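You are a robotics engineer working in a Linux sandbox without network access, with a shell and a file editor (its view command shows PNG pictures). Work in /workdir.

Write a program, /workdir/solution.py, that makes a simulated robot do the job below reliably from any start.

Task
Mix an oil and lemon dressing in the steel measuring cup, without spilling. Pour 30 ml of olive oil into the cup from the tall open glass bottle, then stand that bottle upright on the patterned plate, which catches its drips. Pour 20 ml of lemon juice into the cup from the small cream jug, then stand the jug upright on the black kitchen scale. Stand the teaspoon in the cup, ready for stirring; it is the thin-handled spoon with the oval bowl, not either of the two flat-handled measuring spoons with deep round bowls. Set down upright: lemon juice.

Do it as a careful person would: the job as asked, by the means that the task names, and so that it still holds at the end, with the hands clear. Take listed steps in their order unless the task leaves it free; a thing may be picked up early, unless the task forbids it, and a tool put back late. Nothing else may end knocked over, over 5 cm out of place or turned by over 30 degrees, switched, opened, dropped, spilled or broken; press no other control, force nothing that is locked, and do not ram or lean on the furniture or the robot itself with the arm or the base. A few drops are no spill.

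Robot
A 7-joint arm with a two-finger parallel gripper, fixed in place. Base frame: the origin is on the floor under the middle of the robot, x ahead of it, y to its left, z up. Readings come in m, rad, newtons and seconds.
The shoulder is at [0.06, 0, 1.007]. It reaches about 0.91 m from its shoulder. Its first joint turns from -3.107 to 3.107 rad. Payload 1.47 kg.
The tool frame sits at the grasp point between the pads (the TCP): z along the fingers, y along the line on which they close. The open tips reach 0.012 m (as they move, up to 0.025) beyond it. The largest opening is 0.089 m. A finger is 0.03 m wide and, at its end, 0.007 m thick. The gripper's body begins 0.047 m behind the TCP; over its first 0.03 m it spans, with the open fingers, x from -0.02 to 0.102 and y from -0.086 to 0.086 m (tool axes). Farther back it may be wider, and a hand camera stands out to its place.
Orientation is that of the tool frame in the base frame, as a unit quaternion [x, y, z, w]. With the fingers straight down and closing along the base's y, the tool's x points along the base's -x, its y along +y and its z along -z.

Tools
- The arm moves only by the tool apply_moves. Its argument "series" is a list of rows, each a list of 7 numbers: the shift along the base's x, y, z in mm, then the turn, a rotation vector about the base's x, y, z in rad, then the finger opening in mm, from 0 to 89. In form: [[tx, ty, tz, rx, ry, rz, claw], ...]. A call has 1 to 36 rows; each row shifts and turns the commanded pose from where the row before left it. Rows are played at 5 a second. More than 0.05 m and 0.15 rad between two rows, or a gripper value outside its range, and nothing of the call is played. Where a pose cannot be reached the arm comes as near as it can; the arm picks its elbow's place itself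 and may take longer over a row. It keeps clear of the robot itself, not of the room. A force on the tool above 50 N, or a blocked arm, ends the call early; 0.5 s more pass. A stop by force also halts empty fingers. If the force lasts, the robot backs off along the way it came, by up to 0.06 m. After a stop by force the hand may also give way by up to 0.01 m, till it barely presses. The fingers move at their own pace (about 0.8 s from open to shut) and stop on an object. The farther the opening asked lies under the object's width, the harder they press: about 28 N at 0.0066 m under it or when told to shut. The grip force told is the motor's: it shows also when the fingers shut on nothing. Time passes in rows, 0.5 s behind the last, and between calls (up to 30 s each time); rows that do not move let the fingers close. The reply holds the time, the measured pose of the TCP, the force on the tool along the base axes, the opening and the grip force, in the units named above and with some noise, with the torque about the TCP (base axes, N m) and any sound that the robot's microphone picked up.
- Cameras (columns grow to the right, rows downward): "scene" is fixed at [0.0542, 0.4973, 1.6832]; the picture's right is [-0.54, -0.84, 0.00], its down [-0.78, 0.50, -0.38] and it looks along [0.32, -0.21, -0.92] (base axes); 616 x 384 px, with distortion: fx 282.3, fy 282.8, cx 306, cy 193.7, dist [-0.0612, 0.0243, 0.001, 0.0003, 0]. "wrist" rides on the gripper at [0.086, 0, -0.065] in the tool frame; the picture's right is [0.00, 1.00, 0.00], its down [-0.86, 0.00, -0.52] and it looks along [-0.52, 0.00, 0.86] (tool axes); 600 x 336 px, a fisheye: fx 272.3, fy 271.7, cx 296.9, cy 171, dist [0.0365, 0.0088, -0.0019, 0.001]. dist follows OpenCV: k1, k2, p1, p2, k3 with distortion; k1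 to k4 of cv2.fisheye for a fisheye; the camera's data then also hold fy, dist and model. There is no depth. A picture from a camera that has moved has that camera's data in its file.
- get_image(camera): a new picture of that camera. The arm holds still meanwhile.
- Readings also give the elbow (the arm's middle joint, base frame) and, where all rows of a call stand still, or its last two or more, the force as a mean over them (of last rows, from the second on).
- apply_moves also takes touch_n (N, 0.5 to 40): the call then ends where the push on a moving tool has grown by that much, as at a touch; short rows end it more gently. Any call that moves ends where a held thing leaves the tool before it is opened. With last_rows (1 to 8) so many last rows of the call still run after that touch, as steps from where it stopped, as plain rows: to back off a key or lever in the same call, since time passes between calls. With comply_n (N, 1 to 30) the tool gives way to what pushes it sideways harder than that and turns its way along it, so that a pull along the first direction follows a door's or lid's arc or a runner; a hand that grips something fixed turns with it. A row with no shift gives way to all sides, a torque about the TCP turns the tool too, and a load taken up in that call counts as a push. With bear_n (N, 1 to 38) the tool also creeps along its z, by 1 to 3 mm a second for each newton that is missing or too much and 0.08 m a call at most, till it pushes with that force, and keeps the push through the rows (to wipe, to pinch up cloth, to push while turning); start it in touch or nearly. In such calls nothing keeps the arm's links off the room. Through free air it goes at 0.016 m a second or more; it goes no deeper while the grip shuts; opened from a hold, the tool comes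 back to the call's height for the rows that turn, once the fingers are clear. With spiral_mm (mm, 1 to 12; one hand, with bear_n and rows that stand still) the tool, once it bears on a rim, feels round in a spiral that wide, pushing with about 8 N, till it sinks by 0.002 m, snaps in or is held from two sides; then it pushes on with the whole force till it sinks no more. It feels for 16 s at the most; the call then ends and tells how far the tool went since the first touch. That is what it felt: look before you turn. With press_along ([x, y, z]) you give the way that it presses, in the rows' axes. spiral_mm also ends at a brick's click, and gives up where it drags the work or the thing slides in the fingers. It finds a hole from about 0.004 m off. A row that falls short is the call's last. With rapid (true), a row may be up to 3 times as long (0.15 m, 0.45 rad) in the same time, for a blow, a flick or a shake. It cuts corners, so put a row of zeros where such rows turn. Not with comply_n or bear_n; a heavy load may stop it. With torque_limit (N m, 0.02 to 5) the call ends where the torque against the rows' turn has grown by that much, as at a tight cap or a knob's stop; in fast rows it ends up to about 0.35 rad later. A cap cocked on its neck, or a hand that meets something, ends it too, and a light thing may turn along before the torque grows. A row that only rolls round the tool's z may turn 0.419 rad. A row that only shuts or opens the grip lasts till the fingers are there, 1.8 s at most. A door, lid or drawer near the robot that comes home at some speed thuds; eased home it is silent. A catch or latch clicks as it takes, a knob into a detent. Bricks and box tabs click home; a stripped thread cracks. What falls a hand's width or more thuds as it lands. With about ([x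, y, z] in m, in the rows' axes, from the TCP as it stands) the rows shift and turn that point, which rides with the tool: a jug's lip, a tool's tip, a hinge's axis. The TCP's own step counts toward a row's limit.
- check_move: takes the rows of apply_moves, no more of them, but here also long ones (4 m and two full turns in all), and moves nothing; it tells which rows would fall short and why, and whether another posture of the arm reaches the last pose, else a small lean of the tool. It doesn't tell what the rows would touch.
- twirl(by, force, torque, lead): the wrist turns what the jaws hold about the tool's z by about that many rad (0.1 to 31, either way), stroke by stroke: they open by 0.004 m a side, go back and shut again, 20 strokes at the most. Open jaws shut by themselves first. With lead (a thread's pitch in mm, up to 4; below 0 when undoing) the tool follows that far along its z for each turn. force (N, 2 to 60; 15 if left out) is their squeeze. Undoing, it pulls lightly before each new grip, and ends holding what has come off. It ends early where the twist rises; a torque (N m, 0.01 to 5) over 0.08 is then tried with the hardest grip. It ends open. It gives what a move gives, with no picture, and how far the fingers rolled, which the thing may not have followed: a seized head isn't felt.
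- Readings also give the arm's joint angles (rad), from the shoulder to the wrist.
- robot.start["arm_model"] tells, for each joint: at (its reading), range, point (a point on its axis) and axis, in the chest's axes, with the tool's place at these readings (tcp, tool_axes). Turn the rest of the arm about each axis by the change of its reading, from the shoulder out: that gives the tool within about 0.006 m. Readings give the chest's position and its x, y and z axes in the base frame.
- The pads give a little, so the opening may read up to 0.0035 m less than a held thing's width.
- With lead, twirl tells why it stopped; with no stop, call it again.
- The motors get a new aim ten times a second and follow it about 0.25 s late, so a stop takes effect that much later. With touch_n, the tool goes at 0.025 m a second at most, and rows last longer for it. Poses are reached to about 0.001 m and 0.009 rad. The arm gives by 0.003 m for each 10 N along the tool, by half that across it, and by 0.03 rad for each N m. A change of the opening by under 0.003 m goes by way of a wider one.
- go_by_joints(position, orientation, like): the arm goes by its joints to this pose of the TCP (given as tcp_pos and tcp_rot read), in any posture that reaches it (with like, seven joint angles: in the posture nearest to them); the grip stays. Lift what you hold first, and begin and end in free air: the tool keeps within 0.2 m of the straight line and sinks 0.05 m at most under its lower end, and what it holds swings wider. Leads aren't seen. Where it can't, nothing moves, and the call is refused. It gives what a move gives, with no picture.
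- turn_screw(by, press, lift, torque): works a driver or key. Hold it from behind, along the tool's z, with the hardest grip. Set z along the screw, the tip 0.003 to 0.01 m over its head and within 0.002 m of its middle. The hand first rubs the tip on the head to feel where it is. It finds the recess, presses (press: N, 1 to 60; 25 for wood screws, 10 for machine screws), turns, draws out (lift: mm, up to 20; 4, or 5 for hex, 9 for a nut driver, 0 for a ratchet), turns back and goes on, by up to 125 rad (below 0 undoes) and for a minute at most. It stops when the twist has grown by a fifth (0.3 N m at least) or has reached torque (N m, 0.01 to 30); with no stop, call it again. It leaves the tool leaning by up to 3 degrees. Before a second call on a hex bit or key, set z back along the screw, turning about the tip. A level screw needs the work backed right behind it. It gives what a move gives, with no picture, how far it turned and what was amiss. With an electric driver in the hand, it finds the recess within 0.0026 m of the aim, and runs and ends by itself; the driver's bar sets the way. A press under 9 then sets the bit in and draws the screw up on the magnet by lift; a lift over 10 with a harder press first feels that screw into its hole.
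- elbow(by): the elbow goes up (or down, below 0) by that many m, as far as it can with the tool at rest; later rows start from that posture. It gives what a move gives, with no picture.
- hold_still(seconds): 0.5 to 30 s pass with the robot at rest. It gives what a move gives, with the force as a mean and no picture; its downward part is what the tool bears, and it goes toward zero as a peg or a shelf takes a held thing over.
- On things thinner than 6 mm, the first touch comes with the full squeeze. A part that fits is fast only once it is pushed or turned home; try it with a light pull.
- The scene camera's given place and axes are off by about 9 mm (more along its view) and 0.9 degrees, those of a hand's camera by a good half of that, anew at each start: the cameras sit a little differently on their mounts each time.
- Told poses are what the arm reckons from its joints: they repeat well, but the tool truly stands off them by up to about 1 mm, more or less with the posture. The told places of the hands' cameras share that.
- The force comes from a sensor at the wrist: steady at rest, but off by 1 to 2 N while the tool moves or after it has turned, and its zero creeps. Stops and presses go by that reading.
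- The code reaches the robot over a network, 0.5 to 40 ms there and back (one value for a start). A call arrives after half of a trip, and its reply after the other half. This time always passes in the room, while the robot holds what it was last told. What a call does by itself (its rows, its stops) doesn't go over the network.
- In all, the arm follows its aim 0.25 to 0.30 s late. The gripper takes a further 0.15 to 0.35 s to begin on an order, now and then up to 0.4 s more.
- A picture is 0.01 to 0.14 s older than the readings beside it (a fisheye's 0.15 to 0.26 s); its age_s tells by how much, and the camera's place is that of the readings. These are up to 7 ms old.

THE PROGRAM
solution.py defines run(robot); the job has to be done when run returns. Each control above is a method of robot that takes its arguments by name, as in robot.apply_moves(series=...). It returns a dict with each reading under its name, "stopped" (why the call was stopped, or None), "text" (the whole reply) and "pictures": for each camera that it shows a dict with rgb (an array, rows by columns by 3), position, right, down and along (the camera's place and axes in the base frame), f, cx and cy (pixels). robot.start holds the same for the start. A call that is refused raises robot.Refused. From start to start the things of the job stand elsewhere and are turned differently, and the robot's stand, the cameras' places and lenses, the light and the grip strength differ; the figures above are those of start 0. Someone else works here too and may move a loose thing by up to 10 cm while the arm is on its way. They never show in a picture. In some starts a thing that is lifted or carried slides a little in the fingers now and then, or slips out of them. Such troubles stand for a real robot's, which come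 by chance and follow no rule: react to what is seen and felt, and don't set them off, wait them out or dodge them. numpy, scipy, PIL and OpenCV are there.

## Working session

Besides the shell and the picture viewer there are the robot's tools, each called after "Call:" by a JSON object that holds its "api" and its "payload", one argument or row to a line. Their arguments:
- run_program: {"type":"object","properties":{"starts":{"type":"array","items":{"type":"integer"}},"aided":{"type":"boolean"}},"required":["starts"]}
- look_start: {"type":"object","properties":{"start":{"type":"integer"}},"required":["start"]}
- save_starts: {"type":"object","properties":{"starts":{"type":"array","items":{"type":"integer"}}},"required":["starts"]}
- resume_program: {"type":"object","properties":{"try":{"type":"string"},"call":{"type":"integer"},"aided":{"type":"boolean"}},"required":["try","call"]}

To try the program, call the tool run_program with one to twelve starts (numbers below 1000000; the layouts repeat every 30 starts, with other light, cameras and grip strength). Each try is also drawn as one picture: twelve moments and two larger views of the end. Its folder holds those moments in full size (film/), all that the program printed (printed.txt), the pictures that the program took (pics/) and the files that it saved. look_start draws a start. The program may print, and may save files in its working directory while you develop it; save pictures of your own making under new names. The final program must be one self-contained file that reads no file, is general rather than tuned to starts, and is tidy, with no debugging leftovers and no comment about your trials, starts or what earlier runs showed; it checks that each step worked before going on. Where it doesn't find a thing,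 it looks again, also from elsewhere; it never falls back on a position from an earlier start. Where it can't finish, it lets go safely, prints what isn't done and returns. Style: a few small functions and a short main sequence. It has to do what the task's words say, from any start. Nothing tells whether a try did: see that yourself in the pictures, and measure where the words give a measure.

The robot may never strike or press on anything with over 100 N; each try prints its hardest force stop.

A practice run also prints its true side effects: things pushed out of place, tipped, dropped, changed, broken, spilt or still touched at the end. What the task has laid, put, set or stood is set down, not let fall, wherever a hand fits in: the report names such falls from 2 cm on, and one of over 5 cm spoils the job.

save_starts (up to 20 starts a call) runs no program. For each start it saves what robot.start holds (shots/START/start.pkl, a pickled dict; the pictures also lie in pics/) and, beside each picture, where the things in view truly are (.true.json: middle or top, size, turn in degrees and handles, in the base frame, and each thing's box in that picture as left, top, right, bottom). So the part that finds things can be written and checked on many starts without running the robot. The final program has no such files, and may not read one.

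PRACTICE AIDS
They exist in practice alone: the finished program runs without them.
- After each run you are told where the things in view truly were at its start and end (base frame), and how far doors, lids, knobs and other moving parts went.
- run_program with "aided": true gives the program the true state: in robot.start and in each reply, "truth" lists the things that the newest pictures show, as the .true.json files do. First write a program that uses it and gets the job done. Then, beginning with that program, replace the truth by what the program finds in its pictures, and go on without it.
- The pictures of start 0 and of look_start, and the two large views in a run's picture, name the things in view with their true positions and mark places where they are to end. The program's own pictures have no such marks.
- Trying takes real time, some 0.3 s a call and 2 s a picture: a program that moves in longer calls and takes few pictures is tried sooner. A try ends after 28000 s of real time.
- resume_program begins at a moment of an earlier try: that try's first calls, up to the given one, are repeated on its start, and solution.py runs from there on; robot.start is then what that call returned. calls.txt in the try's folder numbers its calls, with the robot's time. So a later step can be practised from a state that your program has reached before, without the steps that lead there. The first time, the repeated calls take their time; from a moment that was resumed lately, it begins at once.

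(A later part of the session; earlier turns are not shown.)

```bash
cd /workdir; cat src/f_task.py; cat dev/log.py; cat dev/weigh.py
```

```text
# ---------------------------------------------------------------- the job

STANDOFF = shift(0, 0, -0.11)
NEAR = dict(bottle=shift(0, 0, -0.055), jug=shift(0, 0, -0.055), spoon=shift(0, 0, -0.03))
OPENINGS = dict(bottle=OPEN, jug=OPEN, spoon=0.018)
STANDS = dict(scale=((0.01, 0, 0.018), (0.025, 0.01, 0)), plate=((0, 0, 0.005), (0.008, 0.008, 0)))    # place and leeway
SPOON_TIP = shift(-0.0233, 0, -0.009)


def round_the_bottle(count):
    """Ways to hold a thing, as poses of the tool in its frame, and what speaks against each."""
    return shift(0, 0, 0.12) @ pointing(np.pi / 2 * RNG.choice([-1, 1], count), uniform(0, 12, count) * DEG), np.zeros(count)


def through_the_handle(count):
    aside, pitch = uniform(-12, 8, count) * DEG, uniform(8, 26, count) * DEG
    return shift(0, 0, 0.059) @ pointing((np.pi / 2 + aside) * RNG.choice([-1, 1], count), pitch), 2 * np.abs(aside) + 1.5 * pitch


def over_the_rim(count):
    aside = uniform(-40, 40, count) * DEG
    return shift(0, 0, 0.07) @ pointing(aside + np.pi * RNG.integers(2, size=count), np.pi / 2), 0.5 * np.abs(aside)


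def across_the_spoon(count):
    (along, across), flip = RNG.normal(0, 0.2, (2, count)).clip(-0.4, 0.4), RNG.integers(2, size=count)
    tips = shift(-0.074 + 0.02 * along, 0, 0.0005 + 0.015 * (np.abs(np.sin(along)) + np.abs(np.sin(across))))
    hand = turn(X, across) @ turn(Y, -along) @ pointing(np.pi * flip, np.pi / 2) @ shift(0, 0, -0.025)
    return tips @ hand, 2.5 * np.abs(along) + 10 * np.abs(across) + 0.5 * flip


GRIPS = dict(bottle=round_the_bottle, jug=through_the_handle, spoon=across_the_spoon)


class Cook(Kitchen):
    """The add_ methods each extend routes by a stage of the job; the others do the job."""

    def approaches(self, name, grips, spin=0.0, count=4000):
        """Routes that begin before a thing, in any posture.  spin: as if it were turned by up to so much."""
        grip, cost = grips(count)
        thing = self.poses[name] @ turn(Z, uniform(-spin, spin, count))
        aside = (SHOULDER - place_of(thing)) * (1, 1, 0) * uniform(0, 0.13 * (name == "spoon"), (count, 1))
        aside[:, 2] = uniform(0, 0.04 * (name == "jug"), count)
        return Routes.anywhere(self.arm.model, shift(aside) @ thing @ grip @ STANDOFF, thing=thing, grip=grip, first_grip=grip,
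                               aside=aside, cost=cost + 3 * norm(aside, axis=1))

    def add_grasp(self, routes, name, lift=0.12):
        others = self.obstacles(name)
        routes.follow("before", [shift(routes.aside) @ routes.thing @ routes.grip @ STANDOFF], self.obstacles())
        goal, close = routes.thing @ routes.grip, dict(least=0.003, opening=OPENINGS[name], touching=self.obstacles())
        routes.follow("grasp", [goal @ NEAR[name], goal], others[name == "spoon":], **close)
        routes.follow("lift", [shift(lift / 4 * Z) @ routes.pose, shift(lift * Z + routes.aside * (1, 1, 0)) @ routes.pose], others[1:], **close)

    def add_turn(self, routes, goal):
        """Turn the jug where it stands, either way round."""
        count, begin = routes.branch(500), routes.pose @ inv(routes.grip)
        spin = wrapped(heading(goal[:3, 0]) - heading(begin[:, :3, 0]))
        spin -= 2 * np.pi * np.sign(spin) * RNG.integers(2, size=count)
        others = self.obstacles("jug")
        routes.follow("to_rest", [begin @ turn(Z, spin * part) @ routes.grip for part in (0.33, 0.67, 1)], others[1:], BALLS["jug"], least=0.003)
        routes.follow("leave", [goal @ routes.grip, goal @ routes.grip @ STANDOFF], others)

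    def add_pour(self, routes, liquid):
        count, name = routes.branch(1500), liquid.vessel
        routes.spot = shift(0, 0, 0.065 + uniform(0, 0.03, count)) @ turn(Z, uniform(-np.pi, np.pi, count))
        routes.cost = routes.cost + 20 * (routes.spot[:, 2, 3] - 0.065)
        routes.spot = shift(place_of(self.poses["cup"])) @ routes.spot
        way = dict(obstacles=self.obstacles(name), load=BALLS[name], opening=WIDTHS[name])
        routes.carry("to_cup", shift(0, 0, 0.06) @ liquid.tipped(routes.spot, 0) @ shift(-0.3 * liquid.tall, 0, 0), **way)
        angles = np.linspace(0, liquid.poised, 4)[1:]
        routes.follow("poise", [shift(0, 0, 0.02) @ liquid.tipped(routes.spot, angle) @ routes.grip for angle in angles], **way)
        angles = [liquid.onset - 8, liquid.onset, liquid.steepest, liquid.onset, liquid.onset - 8]
        routes.follow("pour", [liquid.tipped(routes.spot, angle) @ routes.grip for angle in angles], **way)
        routes.follow("unpoise", [*routes.poise.swapaxes(0, 1)[::-1], routes.to_cup[:, -1]], **way)

    def add_set_down(self, routes, name, stand):
        """stand: the plate, the scale, or the thing itself for the place where it stood."""
        count = routes.branch(1500)
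        place, leeway = STANDS.get(stand, ((0, 0, 0), (0, 0, 0)))
        aside = uniform(-1, 1, (count, 3)) * leeway
        place = place_of(self.poses[stand] @ shift(place + aside))
        spin = heading(place - SHOULDER) - heading(routes.grip[:, :3, 2]) + RNG.normal(0, 1, count) * RNG.choice([0.15, 1.2], count)
        routes.rest, routes.cost = shift(place) @ turn(Z, spin), routes.cost + 15 * norm(aside, axis=1)
        others = self.obstacles(name)
        routes.carry("to_rest", shift(0, 0, 0.045) @ routes.rest, others, BALLS[name], opening=WIDTHS[name])
        down = routes.rest @ routes.grip
        routes.follow("leave", [down, down @ STANDOFF], others[name == "spoon":], least=0.003, opening=OPENINGS[name])

    def add_spoon_in_cup(self, routes):
        count, way = routes.branch(1500), dict(load=BALLS["spoon"], opening=WIDTHS["spoon"])
        floor = shift(place_of(self.poses["cup"])) @ turn(Z, uniform(-np.pi, np.pi, count)) @ shift(0.012, 0, 0.006)
        routes.rest = floor @ turn(Y, 54 * DEG) @ SPOON_TIP
        routes.carry("to_cup", floor @ shift(-0.002, 0, 0.16), self.obstacles(), **way)
        routes.follow("upend", [shift(0, 0, 0.1) @ routes.rest @ routes.grip], self.obstacles(), **way)
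        routes.follow("leave", [routes.rest @ routes.grip, routes.rest @ routes.grip @ STANDOFF], self.obstacles(), least=0.002, opening=0.03)

    @staticmethod
    def plan(begin, *stages):
        """The best route through the stages, out of those that begin() makes."""
        for _ in range(3):
            try:
                routes = begin()
                for stage in stages:
                    stage(routes)
                return routes.best()
            except NoWay:
                pass
        raise NoWay

    def line_up(self, name, aside, stages):
        """Bring the open fingers close to a thing, looking on the way whether it is still there."""
        def from_here():
            routes = self.routes()
            routes.thing, routes.aside = self.poses[name][None], aside
            return routes

        arm = self.arm
        for _ in range(5):
            self.locate(name)
            route = self.plan(from_here, *stages)
            astray = norm(gap(arm.pose, route.before[0, 0])[0])
            arm.go(route.before[0])
            if astray < 0.015:
                arm.opening = OPENINGS[name]
                arm.go(route.grasp[0, :1], 0.06)
                if self.locate(name) < 0.01:
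                    return route
                arm.go(route.before[0])
        raise Trouble(f"the {name} does not stay in its place")

    def take(self, name, *later, grips=None, lift=0.12, worst=-np.inf):
        """Pick a thing up in a way that allows the later stages."""
        arm, stages = self.arm, [lambda routes: self.add_grasp(routes, name, lift), *later]
        route = self.plan(lambda: self.approaches(name, grips or GRIPS[name], np.pi * (name == "bottle")), *stages)
        route.keep(route.score() > worst)
        arm.swing(route.first[0], self.obstacles())
        self.poses[name], self.grip = route.thing[0], route.first_grip[0]
        route = self.line_up(name, route.aside, stages)
        goal = self.poses[name] @ self.grip
        if name == "spoon":     # the fingertips have to be right on the counter
            arm.go([goal @ shift(0, 0, -0.008)], 0.04)
            arm.glide([goal @ shift(0, 0, 0.004)], 0.006, touch_n=2.5)
            arm.play([shift(0, 0, 0.0005) @ arm.pose])
        else:
            arm.go([goal], 0.025, touch_n=8)
        arm.open_to(0)
        if not 0.4 * WIDTHS[name] < arm.width() < WIDTHS[name] + 0.007:
            raise Trouble(f"the fingers did not close on the {name}")
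        self.note_hold(name)
        arm.go(route.lift[0], 0.08)
        self.look()

    def find_again(self, name, radius, *later):
        """Look at a thing past the held one, from a safe height and if need be from several places."""
        def views():
            return self.viewpoints(name, radius, (28, 80), (0.22, 0.55), 20, 0.085)

        arm = self.arm
        for _ in range(3):
            try:
                way, back = self.plan(views, *later).look[0], []
            except NoWay:
                way = self.plan(views).look[0]
                back = [way[0], arm.pose]
            arm.go(way)
            found = self.find(name, [self.look()])
            if back:
                arm.go(back)
            if found:
                return
        raise Trouble(f"the {name} is not to be seen where it was")

    def turn_jug(self, *later):
        """Turn the jug so that the hand can get at it from the side."""
        goal = self.plan(lambda: self.approaches("jug", through_the_handle, np.pi), lambda routes: self.add_grasp(routes, "jug"), *later).thing[0]
        self.take("jug", lambda routes: self.add_turn(routes, goal), grips=over_the_rim, lift=0.012)
        goal = shift(place_of(self.poses["jug"]) - place_of(goal)) @ goal
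        self.arm.go(self.plan(self.routes, lambda routes: self.add_turn(routes, goal)).to_rest[0])
        self.look()
        self.let_down(goal, 0.012)

    def pick_up(self, name, *later):
        """Make sure of a thing and take it.  The jug is turned first if it stands awkwardly."""
        self.confirm(name)
        try:
            self.take(name, *later, worst=-2.2 if name == "jug" else -np.inf)
        except NoWay:
            if name != "jug" or self.held:
                raise
            self.turn_jug(*later)
            self.take(name, *later)

    def pour(self, liquid, stand):
        arm, name = self.arm, liquid.vessel
        stages = lambda routes: self.add_pour(routes, liquid), lambda routes: self.add_set_down(routes, name, stand)
        self.pick_up(name, *stages)
        for _ in range(4):
            self.find_again("cup", 60, *stages)
            if not self.firm:
                raise Trouble(f"the {name} has slid too far in the fingers")
            route = self.plan(self.routes, *stages)
            arm.go([*route.to_cup[0], *route.poise[0]])
            try:
                self.dose(liquid, route.spot[0])
            finally:
                arm.go(route.unpoise[0])
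            if liquid.missing() < 1:
                return
        raise Trouble("the cup does not stay in its place")

    def dose(self, liquid, spot):
        """Pour a little at a time and read the level in between, till the amount is in or the cup has moved."""
        arm, poised, cup, pour = self.arm, self.arm.pose, self.poses["cup"], None
        via, view = self.plan(lambda: self.viewpoints("cup", 44, (47, 58), (0.11, 0.25), liquid.poised + 4, 0.014)).look[0]
        while True:
            arm.go([via, view])
            picture = self.look()
            seen, match = CLOSE_UPS["cup"].settle([picture], cup, [0.003, 0.003, 0, 0, 0, 0.03], rounds=16)
            arm.go([via, poised])
            if match < 0.4 or norm(gap(cup, seen)[0]) > (0.002 if pour else 0.01):
                if pour:
                    liquid.account(pour, 1)
                return
            if pour:
                liquid.account(pour, self.slides, *read_level(picture, place_of(cup)))
            else:
                cup = self.poses["cup"] = seen
                liquid.tare(*read_level(picture, place_of(cup)))
            if liquid.missing() < 1:
                return
            if liquid.pours > 20:
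                raise Trouble(f"too little comes out of the {self.held}")
            pour = self.tip(liquid, shift((place_of(cup) - place_of(spot)) * (1, 1, 0)) @ spot)
            arm.go([poised])

    def tip(self, liquid, spot):
        """One small pour.  Tells how far the vessel truly leaned, and for how long."""
        arm = self.arm
        arm.go([liquid.tipped(spot, liquid.next_tilt() - 9) @ self.grip])
        self.look()
        if not self.firm:
            raise Trouble(f"the {self.held} has slid too far in the fingers")
        liquid.unsettle(np.sqrt(self.slides))
        degrees, self.slides = liquid.next_tilt(), 0
        way = [liquid.tipped(spot, degrees - less) @ self.grip for less in (8, 4, 0)]
        arm.go(way[:-1])
        arm.go(way[-1:], 0.02)
        degrees = np.arccos((arm.measured() @ inv(self.grip))[2, 2]) / DEG
        seconds = liquid.next_stay(degrees)
        time.sleep(seconds)
        arm.go(way[-2::-1])
        return degrees, seconds

    def set_down(self, name, stand):
        """Stand a vessel on the plate or the scale, and see from above that it is well on it."""
        def stage(routes):
            self.add_set_down(routes, name, stand)

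        if not self.held:
            self.pick_up(name, stage)
        self.find_again(stand, 85, stage)
        self.put(stand)
        self.confirm(stand)
        if norm(gap(self.poses[stand] @ shift(STANDS[stand][0]), self.poses[name])[0]) > 0.04:
            raise Trouble(f"the {name} is not in the middle of the {stand}")

    def put(self, stand):
        """Put the held thing on a stand, or back where it stood if that is its own name."""
        route = self.plan(self.routes, lambda routes: self.add_set_down(routes, self.held, stand))
        self.arm.go(route.to_rest[0])
        self.look()
        self.let_down(route.rest[0], 0.04)

    def let_down(self, rest, height):
        """Lower the held thing from a height until it stands, let go of it and see that it stays."""
        arm, name, above = self.arm, self.held, shift(0, 0, height) @ rest @ self.grip
        arm.go([above], 0.05)
        touched = arm.glide([shift(0, 0, -height - 0.012) @ above], 0.012, touch_n=3)
        self.look()
        step, rotvec = gap(rest, arm.measured() @ inv(self.grip))
        if not touched or step[2] > 0.009 or norm(rotvec[:2]) > 10 * DEG:
            arm.go([above], 0.05)
            raise Trouble(f"the {name} does not stand")
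        self.poses[name], self.held = rest, None
        arm.open_to(OPENINGS[name])
        down = shift(0, 0, 0.001) @ arm.pose
        arm.go([down @ NEAR[name]], 0.04)
        arm.go([down @ STANDOFF])
        if self.locate(name) > 0.03:
            raise Trouble(f"the {name} did not stay where it was put")

    def stand_spoon(self):
        arm = self.arm
        self.pick_up("spoon", self.add_spoon_in_cup)
        self.find_again("cup", 60, self.add_spoon_in_cup)
        route = self.plan(self.routes, self.add_spoon_in_cup)
        arm.go([*route.to_cup[0], *route.upend[0]], 0.18)
        arm.go([shift(0, 0, 0.03) @ route.leave[0, 0]], 0.06)
        arm.glide([route.leave[0, 0]], 0.02, touch_n=3)
        self.look()
        self.held = None
        arm.open_to(0.03)
        arm.go([arm.pose @ STANDOFF], 0.08)
        arm.open_to(OPEN)
        if not any(self.spoon_in_cup() for _ in range(3)):
            raise Trouble("the spoon is not to be seen in the cup")

    def spoon_in_cup(self, count=20000):
        """Look whether a handle leans on the rim."""
        picture = self.look_over("cup")
        tips = turn(Z, uniform(-np.pi, np.pi, count)) @ shift(uniform((0, -0.012, 0.002), (0.028, 0.012, 0.012), (count, 3)))
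        if not self.find("cup", [picture]):
            return False
        poses = shift(place_of(self.poses["cup"])) @ tips @ turn(Y, uniform(38, 58, count) * DEG) @ SPOON_TIP
        return CLOSE_UPS["spoon"].pick([picture], poses, 0.001, [0.001, 0.001, 0.001, 0, 0.01, 0.01])[1] > 0.4

    def let_go(self):
        """Put back what the hand holds, and draw back from it."""
        arm = self.arm
        if self.held and arm.width() > 0.4 * WIDTHS[self.held]:
            self.put(self.held)
        self.held = None
        if arm.model.clearance(arm.joints()[None], self.obstacles())[0] < 0.01:
            arm.open_to(max(arm.opening, min(OPEN, arm.width() * 1.5 + 0.01)))
            arm.glide([arm.pose @ STANDOFF], 0.05)
        arm.open_to(OPEN)

    def attempt(self, step, *arguments):
        """Do a step.  Whenever it goes wrong, let go, look over everything anew and begin it again."""
        for tries in range(6):
            try:
                if tries or not self.poses:
                    self.let_go()
                    self.survey()
                step(*arguments)
                return True
            except Trouble as trouble:
                print(f"Trouble: {trouble}.")
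        return False

    def finish(self):
        """Leave the hand empty and clear, if need be by lowering what it holds where it is."""
        for _ in range(2):
            try:
                return self.let_go()
            except Trouble:
                if self.held:
                    self.arm.glide([shift(0, 0, COUNTER - self.arm.pose[2, 3]) @ self.arm.pose], 0.025, touch_n=4)
                    self.arm.open_to(OPENINGS[self.held])
                    self.arm.glide([self.arm.pose @ STANDOFF], 0.05)
                    self.held = None


def run(robot):
    cook = Cook(robot)
    oil = Liquid("bottle", amount=30, before=0, lip=(0.015, 0, 0.268), tall=0.27, poised=62, onset=83.5, doubt=0.5, steepest=89,
                 drain=31, slowness=8.4, most=13, faint=4, jump=0.0005)
    juice = Liquid("jug", amount=20, before=30, lip=(0.033, 0, 0.1), tall=0.085, poised=45, onset=65.7, doubt=1.0, steepest=80,
                   drain=2.4, slowness=0.9, most=10, faint=1, jump=-0.002)
    steps = [("pour the oil", cook.pour, oil, "plate"),
             ("stand the bottle on the plate", cook.set_down, "bottle", "plate"),
             ("pour the lemon juice", cook.pour, juice, "scale"),
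             ("stand the jug on the scale", cook.set_down, "jug", "scale"),
             ("stand the teaspoon in the cup", cook.stand_spoon)]
    while steps and cook.attempt(*steps[0][1:]):
        steps.pop(0)
    cook.finish()
    print(f"Poured about {oil.poured.mean():.0f} ml of oil and {juice.poured.mean():.0f} ml of lemon juice.")
    if steps:
        print("Not done: " + "; ".join(step[0] for step in steps) + ".")


import pickle, traceback
np.set_printoptions(precision=4, suppress=True, linewidth=170)
def truth_poses(truth):
    T={x['name']:x for x in truth}; out={}
    for key,n,off,add in (('bottle','olive oil bottle',0,0),('cup','steel measuring cup',0.015,0),('jug','lemon juice jug',-0.019,np.pi),('plate','salad plate',0,0),('scale','kitchen scale pan',0,np.pi/2),('spoon','teaspoon',0.0477,0),('salt','salt dish',0,0)):
        if n in T:
            t=T[n]; c=t.get('centre',t.get('top')); z=t['foot_top_z'][0] if 'foot_top_z' in t and key!='scale' else COUNTER
            out[key]=shift(c[0],c[1],z)@turn(Z,t['yaw']*DEG)@shift(off,0,0)@turn(Z,add)@shift(-0.0177*(key=='scale'),0,0)
    if 'kitchen scale' in T and 'scale' not in out:
        t=T['kitchen scale']; out['scale']=shift(*t['centre'][:2],COUNTER)@turn(Z,t['yaw']*DEG+np.pi/2)
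    return out
LOG=[]; NOTES=[]; TRUE={}; C=[]
def where(k=2): return '/'.join(f.name for f in traceback.extract_stack()[:-k] if f.filename==traceback.extract_stack()[-1].filename and f.name not in('run','run0','<lambda>','<module>','attempt','look','<genexpr>','wrapper'))
def note(*a): NOTES.append('%3d %5.0f '%(len(LOG)-1,C[0].arm.reading['clock'])+' '.join(('%.2f'%x if isinstance(x,float) else str(x)) for x in a))
def wrap(cls,name,after):
    f=getattr(cls,name)
    def wrapper(s,*a,**k):
        r=f(s,*a,**k)
        try: after(s,r,*a,**k)
        except Exception: NOTES.append(traceback.format_exc()[-200:])
        return r
    setattr(cls,name,wrapper)
def on_shoot(a,p):
    c=C[0]; r=a.reading; new=truth_poses(r.get('truth') or [])
    for n,P in new.items():
        if n in TRUE and n!=c.held and TRUE[n] is not None and norm(place_of(P)-place_of(TRUE[n]))>0.004: note('TRUTH moved',n,(1000*(place_of(P)-place_of(TRUE[n]))).round())
    TRUE.update(new)
    if c.held: TRUE[c.held]=None
    LOG.append(dict({k:v for k,v in p.items() if k!='rgb'},cam='wrist',tag=where(3),truth=r.get('truth'),true={k:v for k,v in TRUE.items() if v is not None},poses=dict(c.poses),held=c.held,grip=c.grip,first_grip=c.first_grip,hand=c.hand(),pose=a.pose,mount=c.mount,read={k:v for k,v in r.items() if k not in('pictures','truth','arm_model')}))
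wrap(Arm,'shoot',on_shoot)
M=[0,0]
wrap(Shape,'search',lambda s,r,*a:M.__setitem__(0,r[1]))
def on_pick(s,r,*a):
    M[1]=r[1]
    if s is CLOSE_UPS['spoon']: note('spoon in cup',float(r[1]))
wrap(Shape,'pick',on_pick)
def on_find(c,r,name,*a):
    e=''
    if TRUE.get(name) is not None and name in c.poses: st,rv=gap(TRUE[name],c.poses[name]); e='err %.0fmm'%(1000*norm(st[:2]))+(' %.0fd'%(rv[2]/DEG) if name in('jug','cup','spoon') else '')
    note('find',where(3)[-26:],name,float(M[0]),'' if r else 'NOT FOUND',e)
wrap(Kitchen,'find',on_find)
G=[None]
def on_hold(c,r,p):
    if c.grip is not G[0] and c.grip is not c.first_grip or not c.firm or M[1]<.42: note('hold',c.held,float(M[1]),'firm' if c.firm else 'LOOSE','dz %.0f'%(1000*(c.grip[2,3]-c.first_grip[2,3])),(gap(c.first_grip,c.grip)[1]/DEG).round(1),'w %.1f'%(1000*c.arm.width()))
    G[0]=c.grip
wrap(Kitchen,'check_hold',on_hold)
wrap(Liquid,'tare',lambda l,r,h,y:(note('tare',l.vessel,float(h*1000),'y',float(y)),LOG[-1].update(tare=(h,y),cup=C[0].poses['cup'])))
def on_account(l,r,pour,slid,h=0,y=0):
    note('pour %.2f %.2fs'%pour,'slid'*bool(slid),'h',float(h*1000),'y',float(y),'-> %.1f+-%.1f onset %.2f+-%.2f tau %.1f'%(l.poured.mean(),l.poured.std(),l.onsets.mean(),l.onsets.std(),l.times.mean())); LOG[-1].update(pour=pour,level=(h,y),est=l.poured.mean(),cup=C[0].poses['cup'])
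wrap(Liquid,'account',on_account)
wrap(Arm,'play',lambda a,r,*x,**k:r and note('stop',where(3)[-30:],r[:40],np.round(a.reading['ft_force'],1)))
wrap(Cook,'__init__',lambda c,r,robot:(C.append(c),TRUE.update(truth_poses(robot.start.get('truth') or []))))
T0=Trouble.__init__
def tinit(s,*a):
    T0(s,*a); w=where(2)
    if not w.endswith('keep'): note('TROUBLE',w[-50:],*a)
Trouble.__init__=tinit
def display(c):
    place=c.poses['scale']@shift(-0.085,0,0); c.poses['display']=place; FOOTPRINTS['display']=[]; model=c.arm.model; n=3000; here=np.tile(c.arm.joints(),(n,1))
    try:
        poses=place@pointing(uniform(-.9,.9,n),uniform(50,85,n)*DEG)@turn(Z,uniform(0,np.pi,n))@shift(0,0,-uniform(.2,.32,n))@inv(CAMERA); q,err=model.reach(here,poses,20,1e-3)
        r=Routes(model,q,cost=norm(q-here,axis=1)); r.keep((err<1e-3)&(model.freedom(q)>.15)&(model.clearance(q,c.obstacles())>.04)); c.arm.swing(r.best().q[0],c.obstacles()); c.look()
    except Trouble: note('no display view')
    del c.poses['display']
run0=run
def run(robot):
    try: run0(robot)
    except Exception: print(traceback.format_exc()[-600:])
    finally: pickle.dump(LOG,open('log.pkl','wb')); open('notes.txt','w').write('\n'.join(NOTES)+'\n')
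sd0=Cook.set_down
def set_down(c,name,stand):
    if name=='bottle' and c.held: sd0(c,name,'scale'); display(c)
    sd0(c,name,stand)
    if name=='jug': display(c)
Cook.set_down=set_down
p0=Cook.pour
def pour(c,liquid,stand):
    if liquid.vessel=='bottle' and not hasattr(c,'weighed') and abs(heading(c.poses['scale'][:3,0]))<.2: c.weighed=1; sd0(c,'bottle','scale'); display(c)
    p0(c,liquid,'scale')
Cook.pour=pour
```

```bash
cd /workdir; cat dev/lv6.py; echo ------; cat dev/lv5.py; echo ------; cat dev/lv3.py; echo -----; cat dev/lv2.py; echo -----; cat dev/fake.py; echo ----; cat dev/st.py; echo; cat dev/t_hold.py; cat dev/n.py
```

```text
import sys; sys.argv=sys.argv[:1]; __name__='x'
exec(open('/workdir/dev/lv3.py').read())
D=pickle.load(open('dev/lev015.pkl','rb')); gf=ndimage.gaussian_filter1d
def chroma(u):
    f=gf(u[0]-u[1],6,axis=0,order=1).mean(1); f[HEIGHTS<.003]=0; return HEIGHTS[f.argmax()]
def lum(u,s=4):
    g=gf(2*u[1]-u[0]-u[2],10,axis=0); green=np.median(np.roll(g,20,0)-np.roll(g,-20,0),1); green[:20]=green[-20:]=0
    step=np.median(gf(u.mean(0),s,axis=0,order=1),1); sc=np.maximum(step,0)*np.maximum(green,0)**2; i=sc.argmax()
    j=max(0,i-10)+step[max(0,i-10):i+11].argmax()
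    return HEIGHTS[j],green[j],step[j]
if 1:
  last=None
  for d in D:
    if (d['S'],d['n'])!=last: print('\n',d['S'],d['n'],end=' '); last=(d['S'],d['n'])
    h,g,s=lum(d['u']); print('%.1f/%.1f(%.2f)'%(h*1000,chroma(d['u'])*1000,g),end=' ')
  print()
  for name,sel in (('oil',lambda d:d['n']=='bottle'),('tare',lambda d:d['n']=='jug' and d['k']==0),('mix',lambda d:d['n']=='jug' and d['k'])):
    for f in (chroma,lambda u:lum(u)[0]):
        r=np.array([f(d['u'])-depth(d['V']) for d in D if d['V'] and sel(d)])*1000; print(name,'%.2f %.2f'%(r.mean(),r.std(ddof=1)),r.round(1))
from scipy.optimize import least_squares
vol=lambda h:np.interp(h,depth(np.arange(0,100,.1)),np.arange(0,100,.1))
SER={}
for d in D: SER.setdefault((d['S'],d['n']),[]).append(d)
def tints(u,h):
    i=np.searchsorted(HEIGHTS,h); g=np.median(u[:,max(0,i-35):i-10].mean(1)-u[:,i+20:i+45].mean(1),1); return g[1]-g[0],g[1]-g[2]
for n in ('bottle','jug'):
  for (S,m),ds in SER.items():
    if m!=n: continue
    print(S,*['%.3f'%tints(d['u'],lum(d['u'])[0])[n=='jug'] for d in ds],end=' | ')
  print()
P={'bottle':[],'jug':[]}
for (S,n),ds in SER.items():
    hs=[lum(d['u'])[0] for d in ds]; ts=[tints(d['u'],h) for d,h in zip(ds,hs)]
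    if n=='bottle': V=[vol(h-.00238) if t[0]>.012 else 0 for h,t in zip(hs,ts)]
    else: V=[max(.5,vol(h-hs[0]+depth(32)+.00085)-32) if t[1]>ts[0][1]+.05 else 0 for h,t in zip(hs,ts)]
    P[n].append((S,[(*d['pour'],a,b) for d,a,b in zip(ds[1:],V,V[1:])]))
for n,x0 in (('bottle',[83.6,31,8.4,.8]),('jug',[65.7,2.4,.9,.8])):
    A=np.array([r for S,rs in P[n] for r in rs])
    f=lambda x:np.maximum(0,(A[:,0]-x[0])*x[1]-A[:,2])*(1-np.exp(-(A[:,1]+x[3])/x[2]))-(A[:,3]-A[:,2])
    r=least_squares(f,x0,loss='soft_l1',f_scale=1,bounds=(0,100)); print(n,r.x,r.fun.std(),f(x0).mean(),f(x0).std()); k=0
    for S,rs in P[n]: print(S,*['%.1f/%.1fs:%.1f(%+.1f)'%(a,b,d,-r.fun[k+j]) for j,(a,b,c,d) in enumerate(rs)]); k+=len(rs)
------
import sys; sys.argv=sys.argv[:1]; __name__='x'
exec(open('/workdir/dev/lv3.py').read())
D=[]
for S in G['015']:
    for n,es in series('015',S).items():
        c0=es[0]['cup']
        for k,e in enumerate(es):
            p=pic(e); fits=[CLOSE_UPS['cup'].settle([p],c0,[.002,.002,0,0,0,.03],rounds=16) for _ in range(4)]
            seen,m=max(fits,key=lambda f:f[1]); a=heading(place_of(c0)-p.position)
            sc=[((place_of(f[0])-place_of(seen))@turn(Z,a)[:3,:3]*1000)[0] for f in fits]
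            oil,ju=G['015'][S]; V=None
            if n=='bottle' and k==len(es)-1 or n=='jug' and k==0: V=oil/.915
            if n=='jug' and k==len(es)-1 and ju: V=oil/.915+ju/1.03
            if n=='bottle' and k==0: V=0
            D.append(dict(S=S,n=n,k=k,i=e['i'],V=V,seen=seen,m=m,sc=sc,u=unwrap(p,place_of(seen)),old=e.get('level',e.get('tare')),pour=e.get('pour'),e={x:y for x,y in e.items() if x not in('truth','read')}))
pickle.dump(D,open('dev/lev015.pkl','wb'))
print(np.percentile([np.ptp(d['sc']) for d in D],[50,75,90,100]))
------
exec(open('/workdir/dev/vz.py').read()); exec(open('src/e_liquid.py').read())
G={'015':{1:(29,23),2:(31,21),3:(34,None),4:(30,20),5:(32,19),7:(29,None),9:(38,None),10:(31,20),13:(27,26),15:(30,24),22:(30,None),27:(30,21)}}
def series(run,S):
    L=load(f'{run}_start{S}'); out={}
    for i,e in enumerate(L):
        if 'level' in e or 'tare' in e: e['i']=i; out.setdefault(e['held'],[]).append(e)
    return out
def unwrap(p,cup,wide=.9,H=HEIGHTS):
    angle, height = np.meshgrid(heading(cup - p.position) + np.linspace(-wide, wide, 60), H)
    radius = FLOOR + TAPER * (height - 0.0015)
    pixel = p.pixel(cup + np.dstack([radius * np.cos(angle), radius * np.sin(angle), height]))
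    return np.array([p.sample(p.colour[..., k], pixel) for k in range(3)])
def plot(curves,lo,hi,w=300,h=200,H=HEIGHTS,t=''):
    im=np.full((h,w,3),255,'u1')
    for mm in range(-5,35,5): x=int((mm/1000-H[0])/(H[-1]-H[0])*w); cv2.line(im,(x,0),(x,h),(220,220,220) if mm%10 else (170,170,170))
    for k,c in enumerate(curves):
        pts=np.c_[np.linspace(0,w,len(c)),h-(c-lo)/(hi-lo)*h].astype('i4'); cv2.polylines(im,[pts],0,[(0,0,0),(255,0,0),(0,150,0),(0,0,255),(200,0,200),(0,180,200),(120,120,0),(90,90,90)][k%8])
    cv2.putText(im,t,(2,11),0,.4,(0,0,0)); cv2.rectangle(im,(0,0),(w-1,h-1),(0,0,0)); return im
if __name__=='__main__':
    rows=[]
    for S in sys.argv[2:]:
        s=series(sys.argv[1],S); row=[]
        for n in ('bottle','jug'):
            U=[unwrap(pic(e,balls=False),place_of(e['cup'])) for e in s.get(n,[])]
            f=lambda g:[(lambda c:c-c[-40:].mean())(g(u).mean(1)) for u in U]
            row+=[plot(f(lambda u:u[1]-u[0]),-.05,.2,t=f'{S} {n} G-R'),plot(f(lambda u:u[1]-u[2]),-.1,.25 if n=='bottle' else .6,t='G-B'),plot(f(lambda u:u.mean(0)),-.9,.5,t='lum')]
        rows.append(np.hstack(row))
    cv2.imwrite('v/s.png',np.vstack(rows))
-----
# crops of the level pictures: python3 dev/lv2.py RUN START...
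exec(open('/workdir/dev/vz.py').read())
rows=[]
for S in sys.argv[2:]:
    L=load(f'{sys.argv[1]}_start{S}'); ims=[]
    for i,e in enumerate(L):
        if 'level' in e or 'tare' in e:
            p=pic(e,balls=False); c=place_of(e['cup'])+.035*Z
            d=c-p.position; d/=norm(d); r=np.cross(d,Z); r/=norm(r); u=np.cross(r,d)
            a,b=np.meshgrid(np.linspace(-.055,.055,170),np.linspace(.06,-.05,170))
            px=p.pixel(c+a[...,None]*r+b[...,None]*u)
            im=cv2.remap(e['rgb'][...,::-1].copy(),px.real.astype('f4'),px.imag.astype('f4'),cv2.INTER_CUBIC)
            cv2.putText(im,'%s:%d %.1f'%(S,i,1000*e.get('level',e.get('tare'))[0]),(2,11),0,0.4,(0,255,0),1); ims.append(im)
    ims=(ims+[ims[0]*0]*11)[:11]; rows.append(np.hstack(ims))
cv2.imwrite('v/s.png',np.vstack(rows))
-----

# kinematic stand-in for the robot with stubbed perception: python3 /tmp/f.py START...
import json,sys,pickle,traceback
np.set_printoptions(precision=3, suppress=True, linewidth=170)
class Fake:
    class Refused(Exception): pass
    def __init__(s,S):
        s.start=pickle.load(open(f'shots/{S}/start.pkl','rb')); s.m=ArmModel(s.start); s.q=np.array([s.start['joint angles']]); s.pose=s.m.forward(s.q)[0][0]; s.t=0; s.w=0.089; s.calls=0; s.pics=0
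        s.true={**pickle.load(open('dev/found_0.pkl','rb')),**pickle.load(open('dev/found_1.pkl','rb'))}[int(S)%30]; s.V=dict(bottle=0,jug=0)
    def read(s,stopped=None):
        s.calls+=1; P=s.m.forward(s.q)[0][0]
        return {'tcp_pos':place_of(P),'tcp_rot':Rotation.from_matrix(P[:3,:3]).as_quat(),'joint angles':s.q[0],'gripper_width':s.w,'gripper_force':28,'stopped':stopped,'clock':round(s.t,1),'text':'','ft_force':[0,0,0]}
    def apply_moves(s,series,touch_n=None):
        assert 1<=len(series)<=36; c=s.cook; stop=None
        for r in series:
            r=np.array(r); assert norm(r[:3])<=50 and norm(r[3:6])<=0.15,r
            s.pose=moved(s.pose,r[:3]/1000,r[3:6]); s.q,e=s.m.reach(s.q,s.pose[None],3); s.t+=0.2
            if touch_n==3 and c.held and traceback.extract_stack()[-4].name=='let_down' and (s.pose@inv(c.grip))[2,3]<s.restz: stop='touch'; break
        s.w=r[6]/1000
        if s.w==0: s.w=WIDTHS[c.held or min(WIDTHS,key=lambda n:norm((place_of(c.poses[n])-place_of(s.pose@inv(c.grip)))))]
        s.t+=0.5
        return s.read(stop)
    def go_by_joints(s,position,orientation,like):
        s.t+=0.5+np.abs(s.q-like).max()/0.7; s.q=np.array([like]); s.pose=s.m.forward(s.q)[0][0]; return s.read()
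    def sleep(s,t):
        s.t+=t; c=s.cook; n=c.held
        if traceback.extract_stack()[-2].name!='tip': return
        tilt=np.arccos((s.pose@inv(c.grip))[2,2])/DEG; on,tau,dr=dict(bottle=(83.8,9,31),jug=(66.5,1,2.4))[n]
        s.V[n]+=max(0,(tilt-on)*dr-s.V[n])*(1-np.exp(-(t+.8)/tau))
    def get_image(s,camera): s.pics+=1; return {'pictures':{camera:None}}
Base=Cook
class Cook(Base):
    def __init__(s,r): super().__init__(r); r.cook=s; s.r=r; s.mount=np.eye(4); global R; R=r
    def look(s): s.arm.shoot()
    def note_hold(s,name): s.held,s.firm,s.slides=name,True,1
    def identify(s,v,f):
        if not s.poses: s.poses=dict(s.r.true)
        else: print('   RESURVEY')
    def find(s,name,pictures,o=None): s.poses[name]=shift(*RNG.normal(0,.0015,2),0)@s.poses[name]; return True
    def let_down(s,rest,h): s.r.restz=rest[2,3]; super().let_down(rest,h)
    def turn_jug(s,*a): print('   TURN'); super().turn_jug(*a)
def read_level(p,c):
    o,j=R.V['bottle'],R.V['jug']; return depth(o+j)+.0005*(o>2)-.002*(j>.3)+RNG.normal(0,.00025),.1*(o>2)+.15*(j>.3)
CLOSE_UPS['cup'].settle=lambda p,c,*a,**k:(c,.7); CLOSE_UPS['spoon'].pick=lambda *a:(None,.7)
if __name__=='__main__':
    pl=Base.plan; LEGS=[]; fo=Routes.follow
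    def follow(s,name,*a,**k): LEGS.append((name,len(s))); fo(s,name,*a,**k)
    Routes.follow=follow
    def plan(*a,**k):
        t=time.time(); who='/'.join(f.name for f in traceback.extract_stack()[-3:-1])
        try: r=pl(*a,**k)
        except Trouble: print('   PLAN FAIL',who,LEGS[-4:]); raise
        finally: T[who]=T.get(who,0)+time.time()-t
        if hasattr(r,'first_grip') and r.score()[0]<-1.5: print('   ',who,'free %.2f cost %.2f'%(r.freedom[0],r.cost[0]))
        if 'dose' in who: ray=place_of(R.cook.poses['cup'])+.01*Z-place_of(r.goal[0]@CAMERA); VW.append('%.0f/%.0f'%(norm(ray)*1000,np.arcsin(-ray[2]/norm(ray))/DEG))
        return r
    Cook.plan=staticmethod(plan); _p=print
    def print(*a):
        if not str(a[0]).startswith('Poured'): _p(*a)
    for S in sys.argv[1:]:
        f=Fake(S); time.sleep=f.sleep; t=time.time(); T={}; VW=[]; run(f); print('END',S,'robot %.0f s, %d calls, %d pics, cpu %.0f'%(f.t,f.calls,f.pics,time.time()-t),'%.1f %.1f'%tuple(f.V.values()),*VW); sys.stdout.flush()
    print({k:round(v,1) for k,v in T.items()})
----
# a Cook in the state of a log entry
exec(open('/workdir/dev/vz.py').read())
for f in ('d_arm','e_kitchen','e_liquid','f_task'): exec(open(f'src/{f}.py').read())
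class R0: pass
def cook_at(S,L,i,nxt=True):
    r=R0(); r.start=pickle.load(open(f'shots/{int(S)%30}/start.pkl','rb')); c=Cook(r); e=L[i]; n=L[i+1] if nxt and i+1<len(L) else e
    c.arm.reading=e['read']; c.arm.pose=e['pose']; c.poses=dict(n['poses']); c.held=e['held']; c.grip=n['grip'] if n['held']==e['held'] else e['grip']; c.first_grip=e['first_grip']; c.mount=e['mount']; return c
LEGS=[]; fo=Routes.follow
def follow(s,name,*a,**k):
    n=len(s)
    try: fo(s,name,*a,**k)
    finally: LEGS.append((name,n,len(s)))
Routes.follow=follow

# replay of the hold tracking: python3 dev/t_hold.py RUN START...
exec(open('/workdir/dev/st.py').read())
M=[0]; pk=Shape.pick
def pick(s,*a): r=pk(s,*a); M[0]=r[1]; return r
Shape.pick=pick; ims=[]
for S in sys.argv[2:]:
    L=load(f'{sys.argv[1]}_start{S}'); c=None; t=time.time(); n=0
    for i,e in enumerate(L):
        if e['held'] not in PLAY or 'turn' in e['tag']: continue
        n+=1
        if e['tag'].endswith('note_hold'):
            c=cook_at(S,L,i,False); c.arm.shoot=lambda:rgb(e); g=c.grip; c.note_hold(e['held']); print('\n',S,e['held'],'%.2f'%M[0],(place_of(c.grip)*1000).round(1),end=' '); lo=1; continue
        c.arm.reading=e['read']; g=c.grip; p=pic(e,balls=False); c.check_hold(p); lo=min(lo,M[0])
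        if c.grip is not g or M[0]<.45:
            print('| %d %.2f dz%.0f %s w%.1f'%(i,M[0],1000*(c.grip[2,3]-c.first_grip[2,3]),' '.join('%.1f'%x for x in gap(c.first_grip,c.grip)[1][:1+2*(c.held=='jug')]/DEG),1000*c.arm.width()),end=' ')
            if c.held=='jug' or c.grip[2,3]>.16: ims.append(overlay(p,[(CLOSE_UPS[c.held],p.tool@inv(c.grip),(0,255,0))],1,1.2)[80:,100:520]); cv2.putText(ims[-1],f'{S}:{i}',(3,12),0,.45,(0,255,255))
    print('  (%.2f s each)'%((time.time()-t)/n),end='')
ims=ims[-16:]
while len(ims)%4: ims.append(ims[0]*0)
if ims: cv2.imwrite('v/s.png',np.vstack([np.hstack(ims[i:i+4]) for i in range(0,len(ims),4)]))
import sys,re
# condensed notes: python3 dev/n.py RUN START... 
run=sys.argv[1]
for s in sys.argv[2:]:
    print('==',s)
    for l in open(f'runs/{run}_start{s}/notes.txt'):
        m=re.search(r' find \S+ (\w+) (\d\.\d+) (NOT FOUND)? ?(?:err (\d+)mm)?(?: (-?\d+)d)?',l)
        if m and not m[3] and float(m[2])>=.42 and int(m[4] or 0)<7 and abs(int(m[5] or 0))<8: continue
        l=re.sub(r'stopped in row (\d+): the force on the tool',r'r\1',l)
        l=re.sub(r'\S*/(\w+/\w+/\w+)',r'\1',l)
        print(re.sub(' +',' ',l.rstrip()))
```

```bash
cd /workdir; python3 dev/n.py 015 3 9 | cut -c1-170
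```

```text
== 3
 13 82 hold bottle 0.72 firm dz -2 [-0.1 -0. 0. ] w 61.6
 15 102 tare bottle 5.50 y 0.00
 17 114 hold bottle 0.71 firm dz 3 [-1.2 -0. 0. ] w 61.2
 17 118 pour 84.17 1.75s slid h 4.90 y 0.00 -> 0.6+-1.4 onset 84.61+-0.83 tau 8.6
 19 130 hold bottle 0.70 firm dz 6 [-2.5 0. 0. ] w 61.2
 19 133 pour 85.09 2.15s slid h 10.40 y 0.10 -> 10.0+-1.4 onset 84.02+-0.27 tau 8.8
 21 149 pour 85.26 1.80s h 14.40 y 0.09 -> 19.8+-1.4 onset 83.69+-0.27 tau 9.2
 23 165 pour 85.66 1.55s h 17.40 y 0.09 -> 27.9+-1.5 onset 83.76+-0.25 tau 9.3
 24 166 hold bottle 0.62 firm dz 12 [-3.7 -0. -0. ] w 61.2
 25 179 pour 84.92 0.50s h 17.70 y 0.08 -> 28.4+-1.4 onset 84.12+-0.53 tau 9.1
 27 190 hold bottle 0.57 firm dz 16 [-4.6 -0. -0. ] w 61.2
 27 194 pour 85.09 0.60s slid h 17.30 y 0.10 -> 28.0+-1.3 onset 84.75+-0.70 tau 8.9
 28 196 hold bottle 0.58 firm dz 19 [-7.3 0. -0. ] w 61.2
 29 211 pour 85.57 2.45s h 19.00 y 0.09 -> 31.6+-1.7 onset 84.33+-0.41 tau 9.1
 31 228 hold bottle 0.38 firm dz 20 [-10.4 -0. -0. ] w 61.2
 31 235 stop put/let_down/glide r20 [ 0.6 -0.3 -3.6]
 32 235 hold bottle 0.41 firm dz 20 [-10.4 -0. -0. ] w 61.2
 42 290 stop put/let_down/glide r19 [ 0. 0.1 -3.1]
 45 300 find set_down/set_down/confirm plate 0.41 err 1mm
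 52 357 tare jug 17.80 y 0.14
 54 371 pour 68.91 1.35s h 18.40 y 0.34 -> 7.0+-1.3 onset 65.65+-0.64 tau 0.9
 56 386 pour 73.10 1.00s h 22.80 y 0.35 -> 18.2+-1.6 onset 65.17+-0.67 tau 0.9
 58 400 pour 73.52 0.35s h 22.90 y 0.39 -> 19.7+-1.3 onset 65.10+-0.59 tau 0.9
 60 416 hold jug 0.59 firm dz 3 [-1.8 -4.3 1. ] w 71.6
 60 422 stop put/let_down/glide r20 [-0.3 0.6 -0.3]
 62 429 find put/let_down/locate jug 0.26 NOT FOUND err 81mm -41d
 62 429 TROUBLE put/let_down/locate the jug is not to be seen where it was
 62 436 TRUTH moved jug [ 7. -32. -18.]
 71 452 find survey/identify jug 0.23 NOT FOUND err 110mm -71d
 71 452 find survey/identify jug 0.28 NOT FOUND err 110mm -71d
 71 452 find survey/identify bottle 0.34 err 2mm
 72 487 find set_down/pick_up/confirm jug 0.40 err 86mm 125d
 73 509 find take/line_up/locate jug 0.23 NOT FOUND err 86mm 125d
 73 509 TROUBLE take/line_up/locate the jug is not to be seen where it was
 82 534 find survey/identify jug 0.23 NOT FOUND err 86mm 125d
 82 534 find survey/identify jug 0.29 NOT FOUND err 86mm 125d
 82 534 find survey/identify bottle 0.32 err 2mm
 83 572 find set_down/pick_up/confirm jug 0.33 err 100mm 132d
 84 586 find take/line_up/locate jug 0.19 NOT FOUND err 100mm 132d
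 84 586 TROUBLE take/line_up/locate the jug is not to be seen where it was
 93 609 find survey/identify jug 0.21 NOT FOUND err 100mm 132d
 93 609 find survey/identify jug 0.26 NOT FOUND err 100mm 132d
 93 609 find survey/identify bottle 0.35 err 2mm
 94 644 find set_down/pick_up/confirm jug 0.32 err 23mm 124d
 95 654 find take/line_up/locate jug 0.30 err 83mm -147d
 95 654 TROUBLE take/line_up/plan
 95 654 TROUBLE turn_jug/take/plan
104 682 find survey/identify jug 0.26 NOT FOUND err 83mm -147d
104 682 find survey/identify jug 0.29 NOT FOUND err 83mm -147d
104 682 find survey/identify bottle 0.39 err 1mm
105 718 find set_down/pick_up/confirm jug 0.30 NOT FOUND err 83mm -147d
106 721 find set_down/pick_up/confirm jug 0.28 NOT FOUND err 83mm -147d
106 721 TROUBLE set_down/pick_up/confirm the jug is not where it seemed to be
115 746 find survey/identify jug 0.28 NOT FOUND err 83mm -147d
115 746 find survey/identify bottle 0.33 err 1mm
116 779 find set_down/pick_up/confirm jug 0.23 NOT FOUND err 83mm -147d
117 782 find set_down/pick_up/confirm jug 0.26 NOT FOUND err 83mm -147d
117 782 TROUBLE set_down/pick_up/confirm the jug is not where it seemed to be
== 9
 15 108 tare bottle 6.30 y 0.00
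 16 109 hold bottle 0.79 firm dz 0 [-0. 0. -0.] w 61.2
 17 124 pour 84.06 2.20s h 5.70 y 0.00 -> 0.7+-1.5 onset 84.37+-0.64 tau 8.7
 19 139 pour 85.62 1.40s h 11.30 y 0.12 -> 10.1+-1.3 onset 84.19+-0.23 tau 8.7
 20 140 hold bottle 0.72 firm dz 7 [-3.1 0. 0. ] w 61.2
 21 154 pour 85.56 1.60s h 14.70 y 0.12 -> 18.5+-1.4 onset 84.08+-0.24 tau 9.0
 23 170 pour 86.21 1.50s h 20.00 y 0.13 -> 31.6+-1.5 onset 83.96+-0.25 tau 8.6
 24 178 hold bottle 0.61 firm dz 12 [-3.2 -0. -0. ] w 61.2
 25 192 stop put/let_down/glide r18 [-0.3 -0.7 -1.3]
 26 192 hold bottle 0.49 firm dz 16 [-6.8 -0. 0. ] w 61.2
 34 228 hold bottle 0.50 LOOSE dz 39 [ 2.6 0. -0. ] w 61.6
 35 234 hold bottle 0.50 LOOSE dz 39 [ 2.6 0. -0. ] w 61.6
 36 241 hold bottle 0.43 LOOSE dz 39 [ 2.6 0. -0. ] w 61.6
 36 247 stop put/let_down/glide r18 [ 0.1 0.2 -4. ]
 37 247 hold bottle 0.51 LOOSE dz 39 [ 2.6 0. -0. ] w 61.6
 44 290 hold jug 0.45 firm dz 6 [-12.4 -7.8 3.3] w 69.8
 46 314 tare jug 19.60 y 0.11
 48 329 pour 68.31 1.60s h 19.30 y 0.12 -> 0.1+-0.4 onset 69.34+-1.70 tau 0.9
 50 344 pour 73.01 1.00s h 20.80 y 0.36 -> 8.8+-1.3 onset 68.73+-0.59 tau 0.9
 52 360 pour 76.63 1.45s h 25.60 y 0.34 -> 19.9+-1.5 onset 68.27+-0.55 tau 0.9
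 53 369 hold jug 0.32 LOOSE dz 6 [-12.4 -7.8 3.3] w 69.1
 54 376 hold jug 0.39 firm dz 4 [-19.5 -0.9 -1.1] w 69.1
 54 383 stop put/let_down/glide r18 [0.2 0.3 0. ]
 55 383 hold jug 0.27 firm dz 4 [-19.5 -0.9 -1.1] w 69.1
 56 390 find put/let_down/locate jug 0.34 err 11mm -69d
 56 390 TROUBLE set_down/put/let_down the jug did not stay where it was put
 56 402 TRUTH moved jug [-135. -97. -56.]
 65 416 find survey/identify jug 0.18 NOT FOUND err 176mm -180d
 65 416 find survey/identify jug 0.31 err 499mm -180d
 65 416 find survey/identify bottle 0.35 err 1mm
 66 453 find set_down/pick_up/confirm jug 0.53 err 562mm -166d
 66 453 TROUBLE pick_up/take/plan
 66 453 TROUBLE pick_up/turn_jug/plan
 75 479 find survey/identify jug 0.36 err 592mm 157d
 76 513 find set_down/pick_up/confirm jug 0.52 err 531mm -149d
 76 513 TROUBLE pick_up/take/plan
 76 513 TROUBLE pick_up/turn_jug/plan
 85 536 find survey/identify jug 0.39 err 588mm 137d
 86 572 find set_down/pick_up/confirm jug 0.54 err 580mm -177d
 86 572 TROUBLE pick_up/take/plan
 86 572 TROUBLE pick_up/turn_jug/plan
 95 598 find survey/identify jug 0.35 err 590mm -178d
 96 632 find set_down/pick_up/confirm jug 0.45 err 524mm 152d
 96 632 TROUBLE pick_up/take/plan
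 96 632 TROUBLE pick_up/turn_jug/plan
105 655 find survey/identify jug 0.32 err 504mm -175d
105 655 find survey/identify bottle 0.38 err 2mm
106 691 find set_down/pick_up/confirm jug 0.50 err 566mm -167d
106 691 TROUBLE pick_up/take/plan
106 691 TROUBLE pick_up/turn_jug/plan
```

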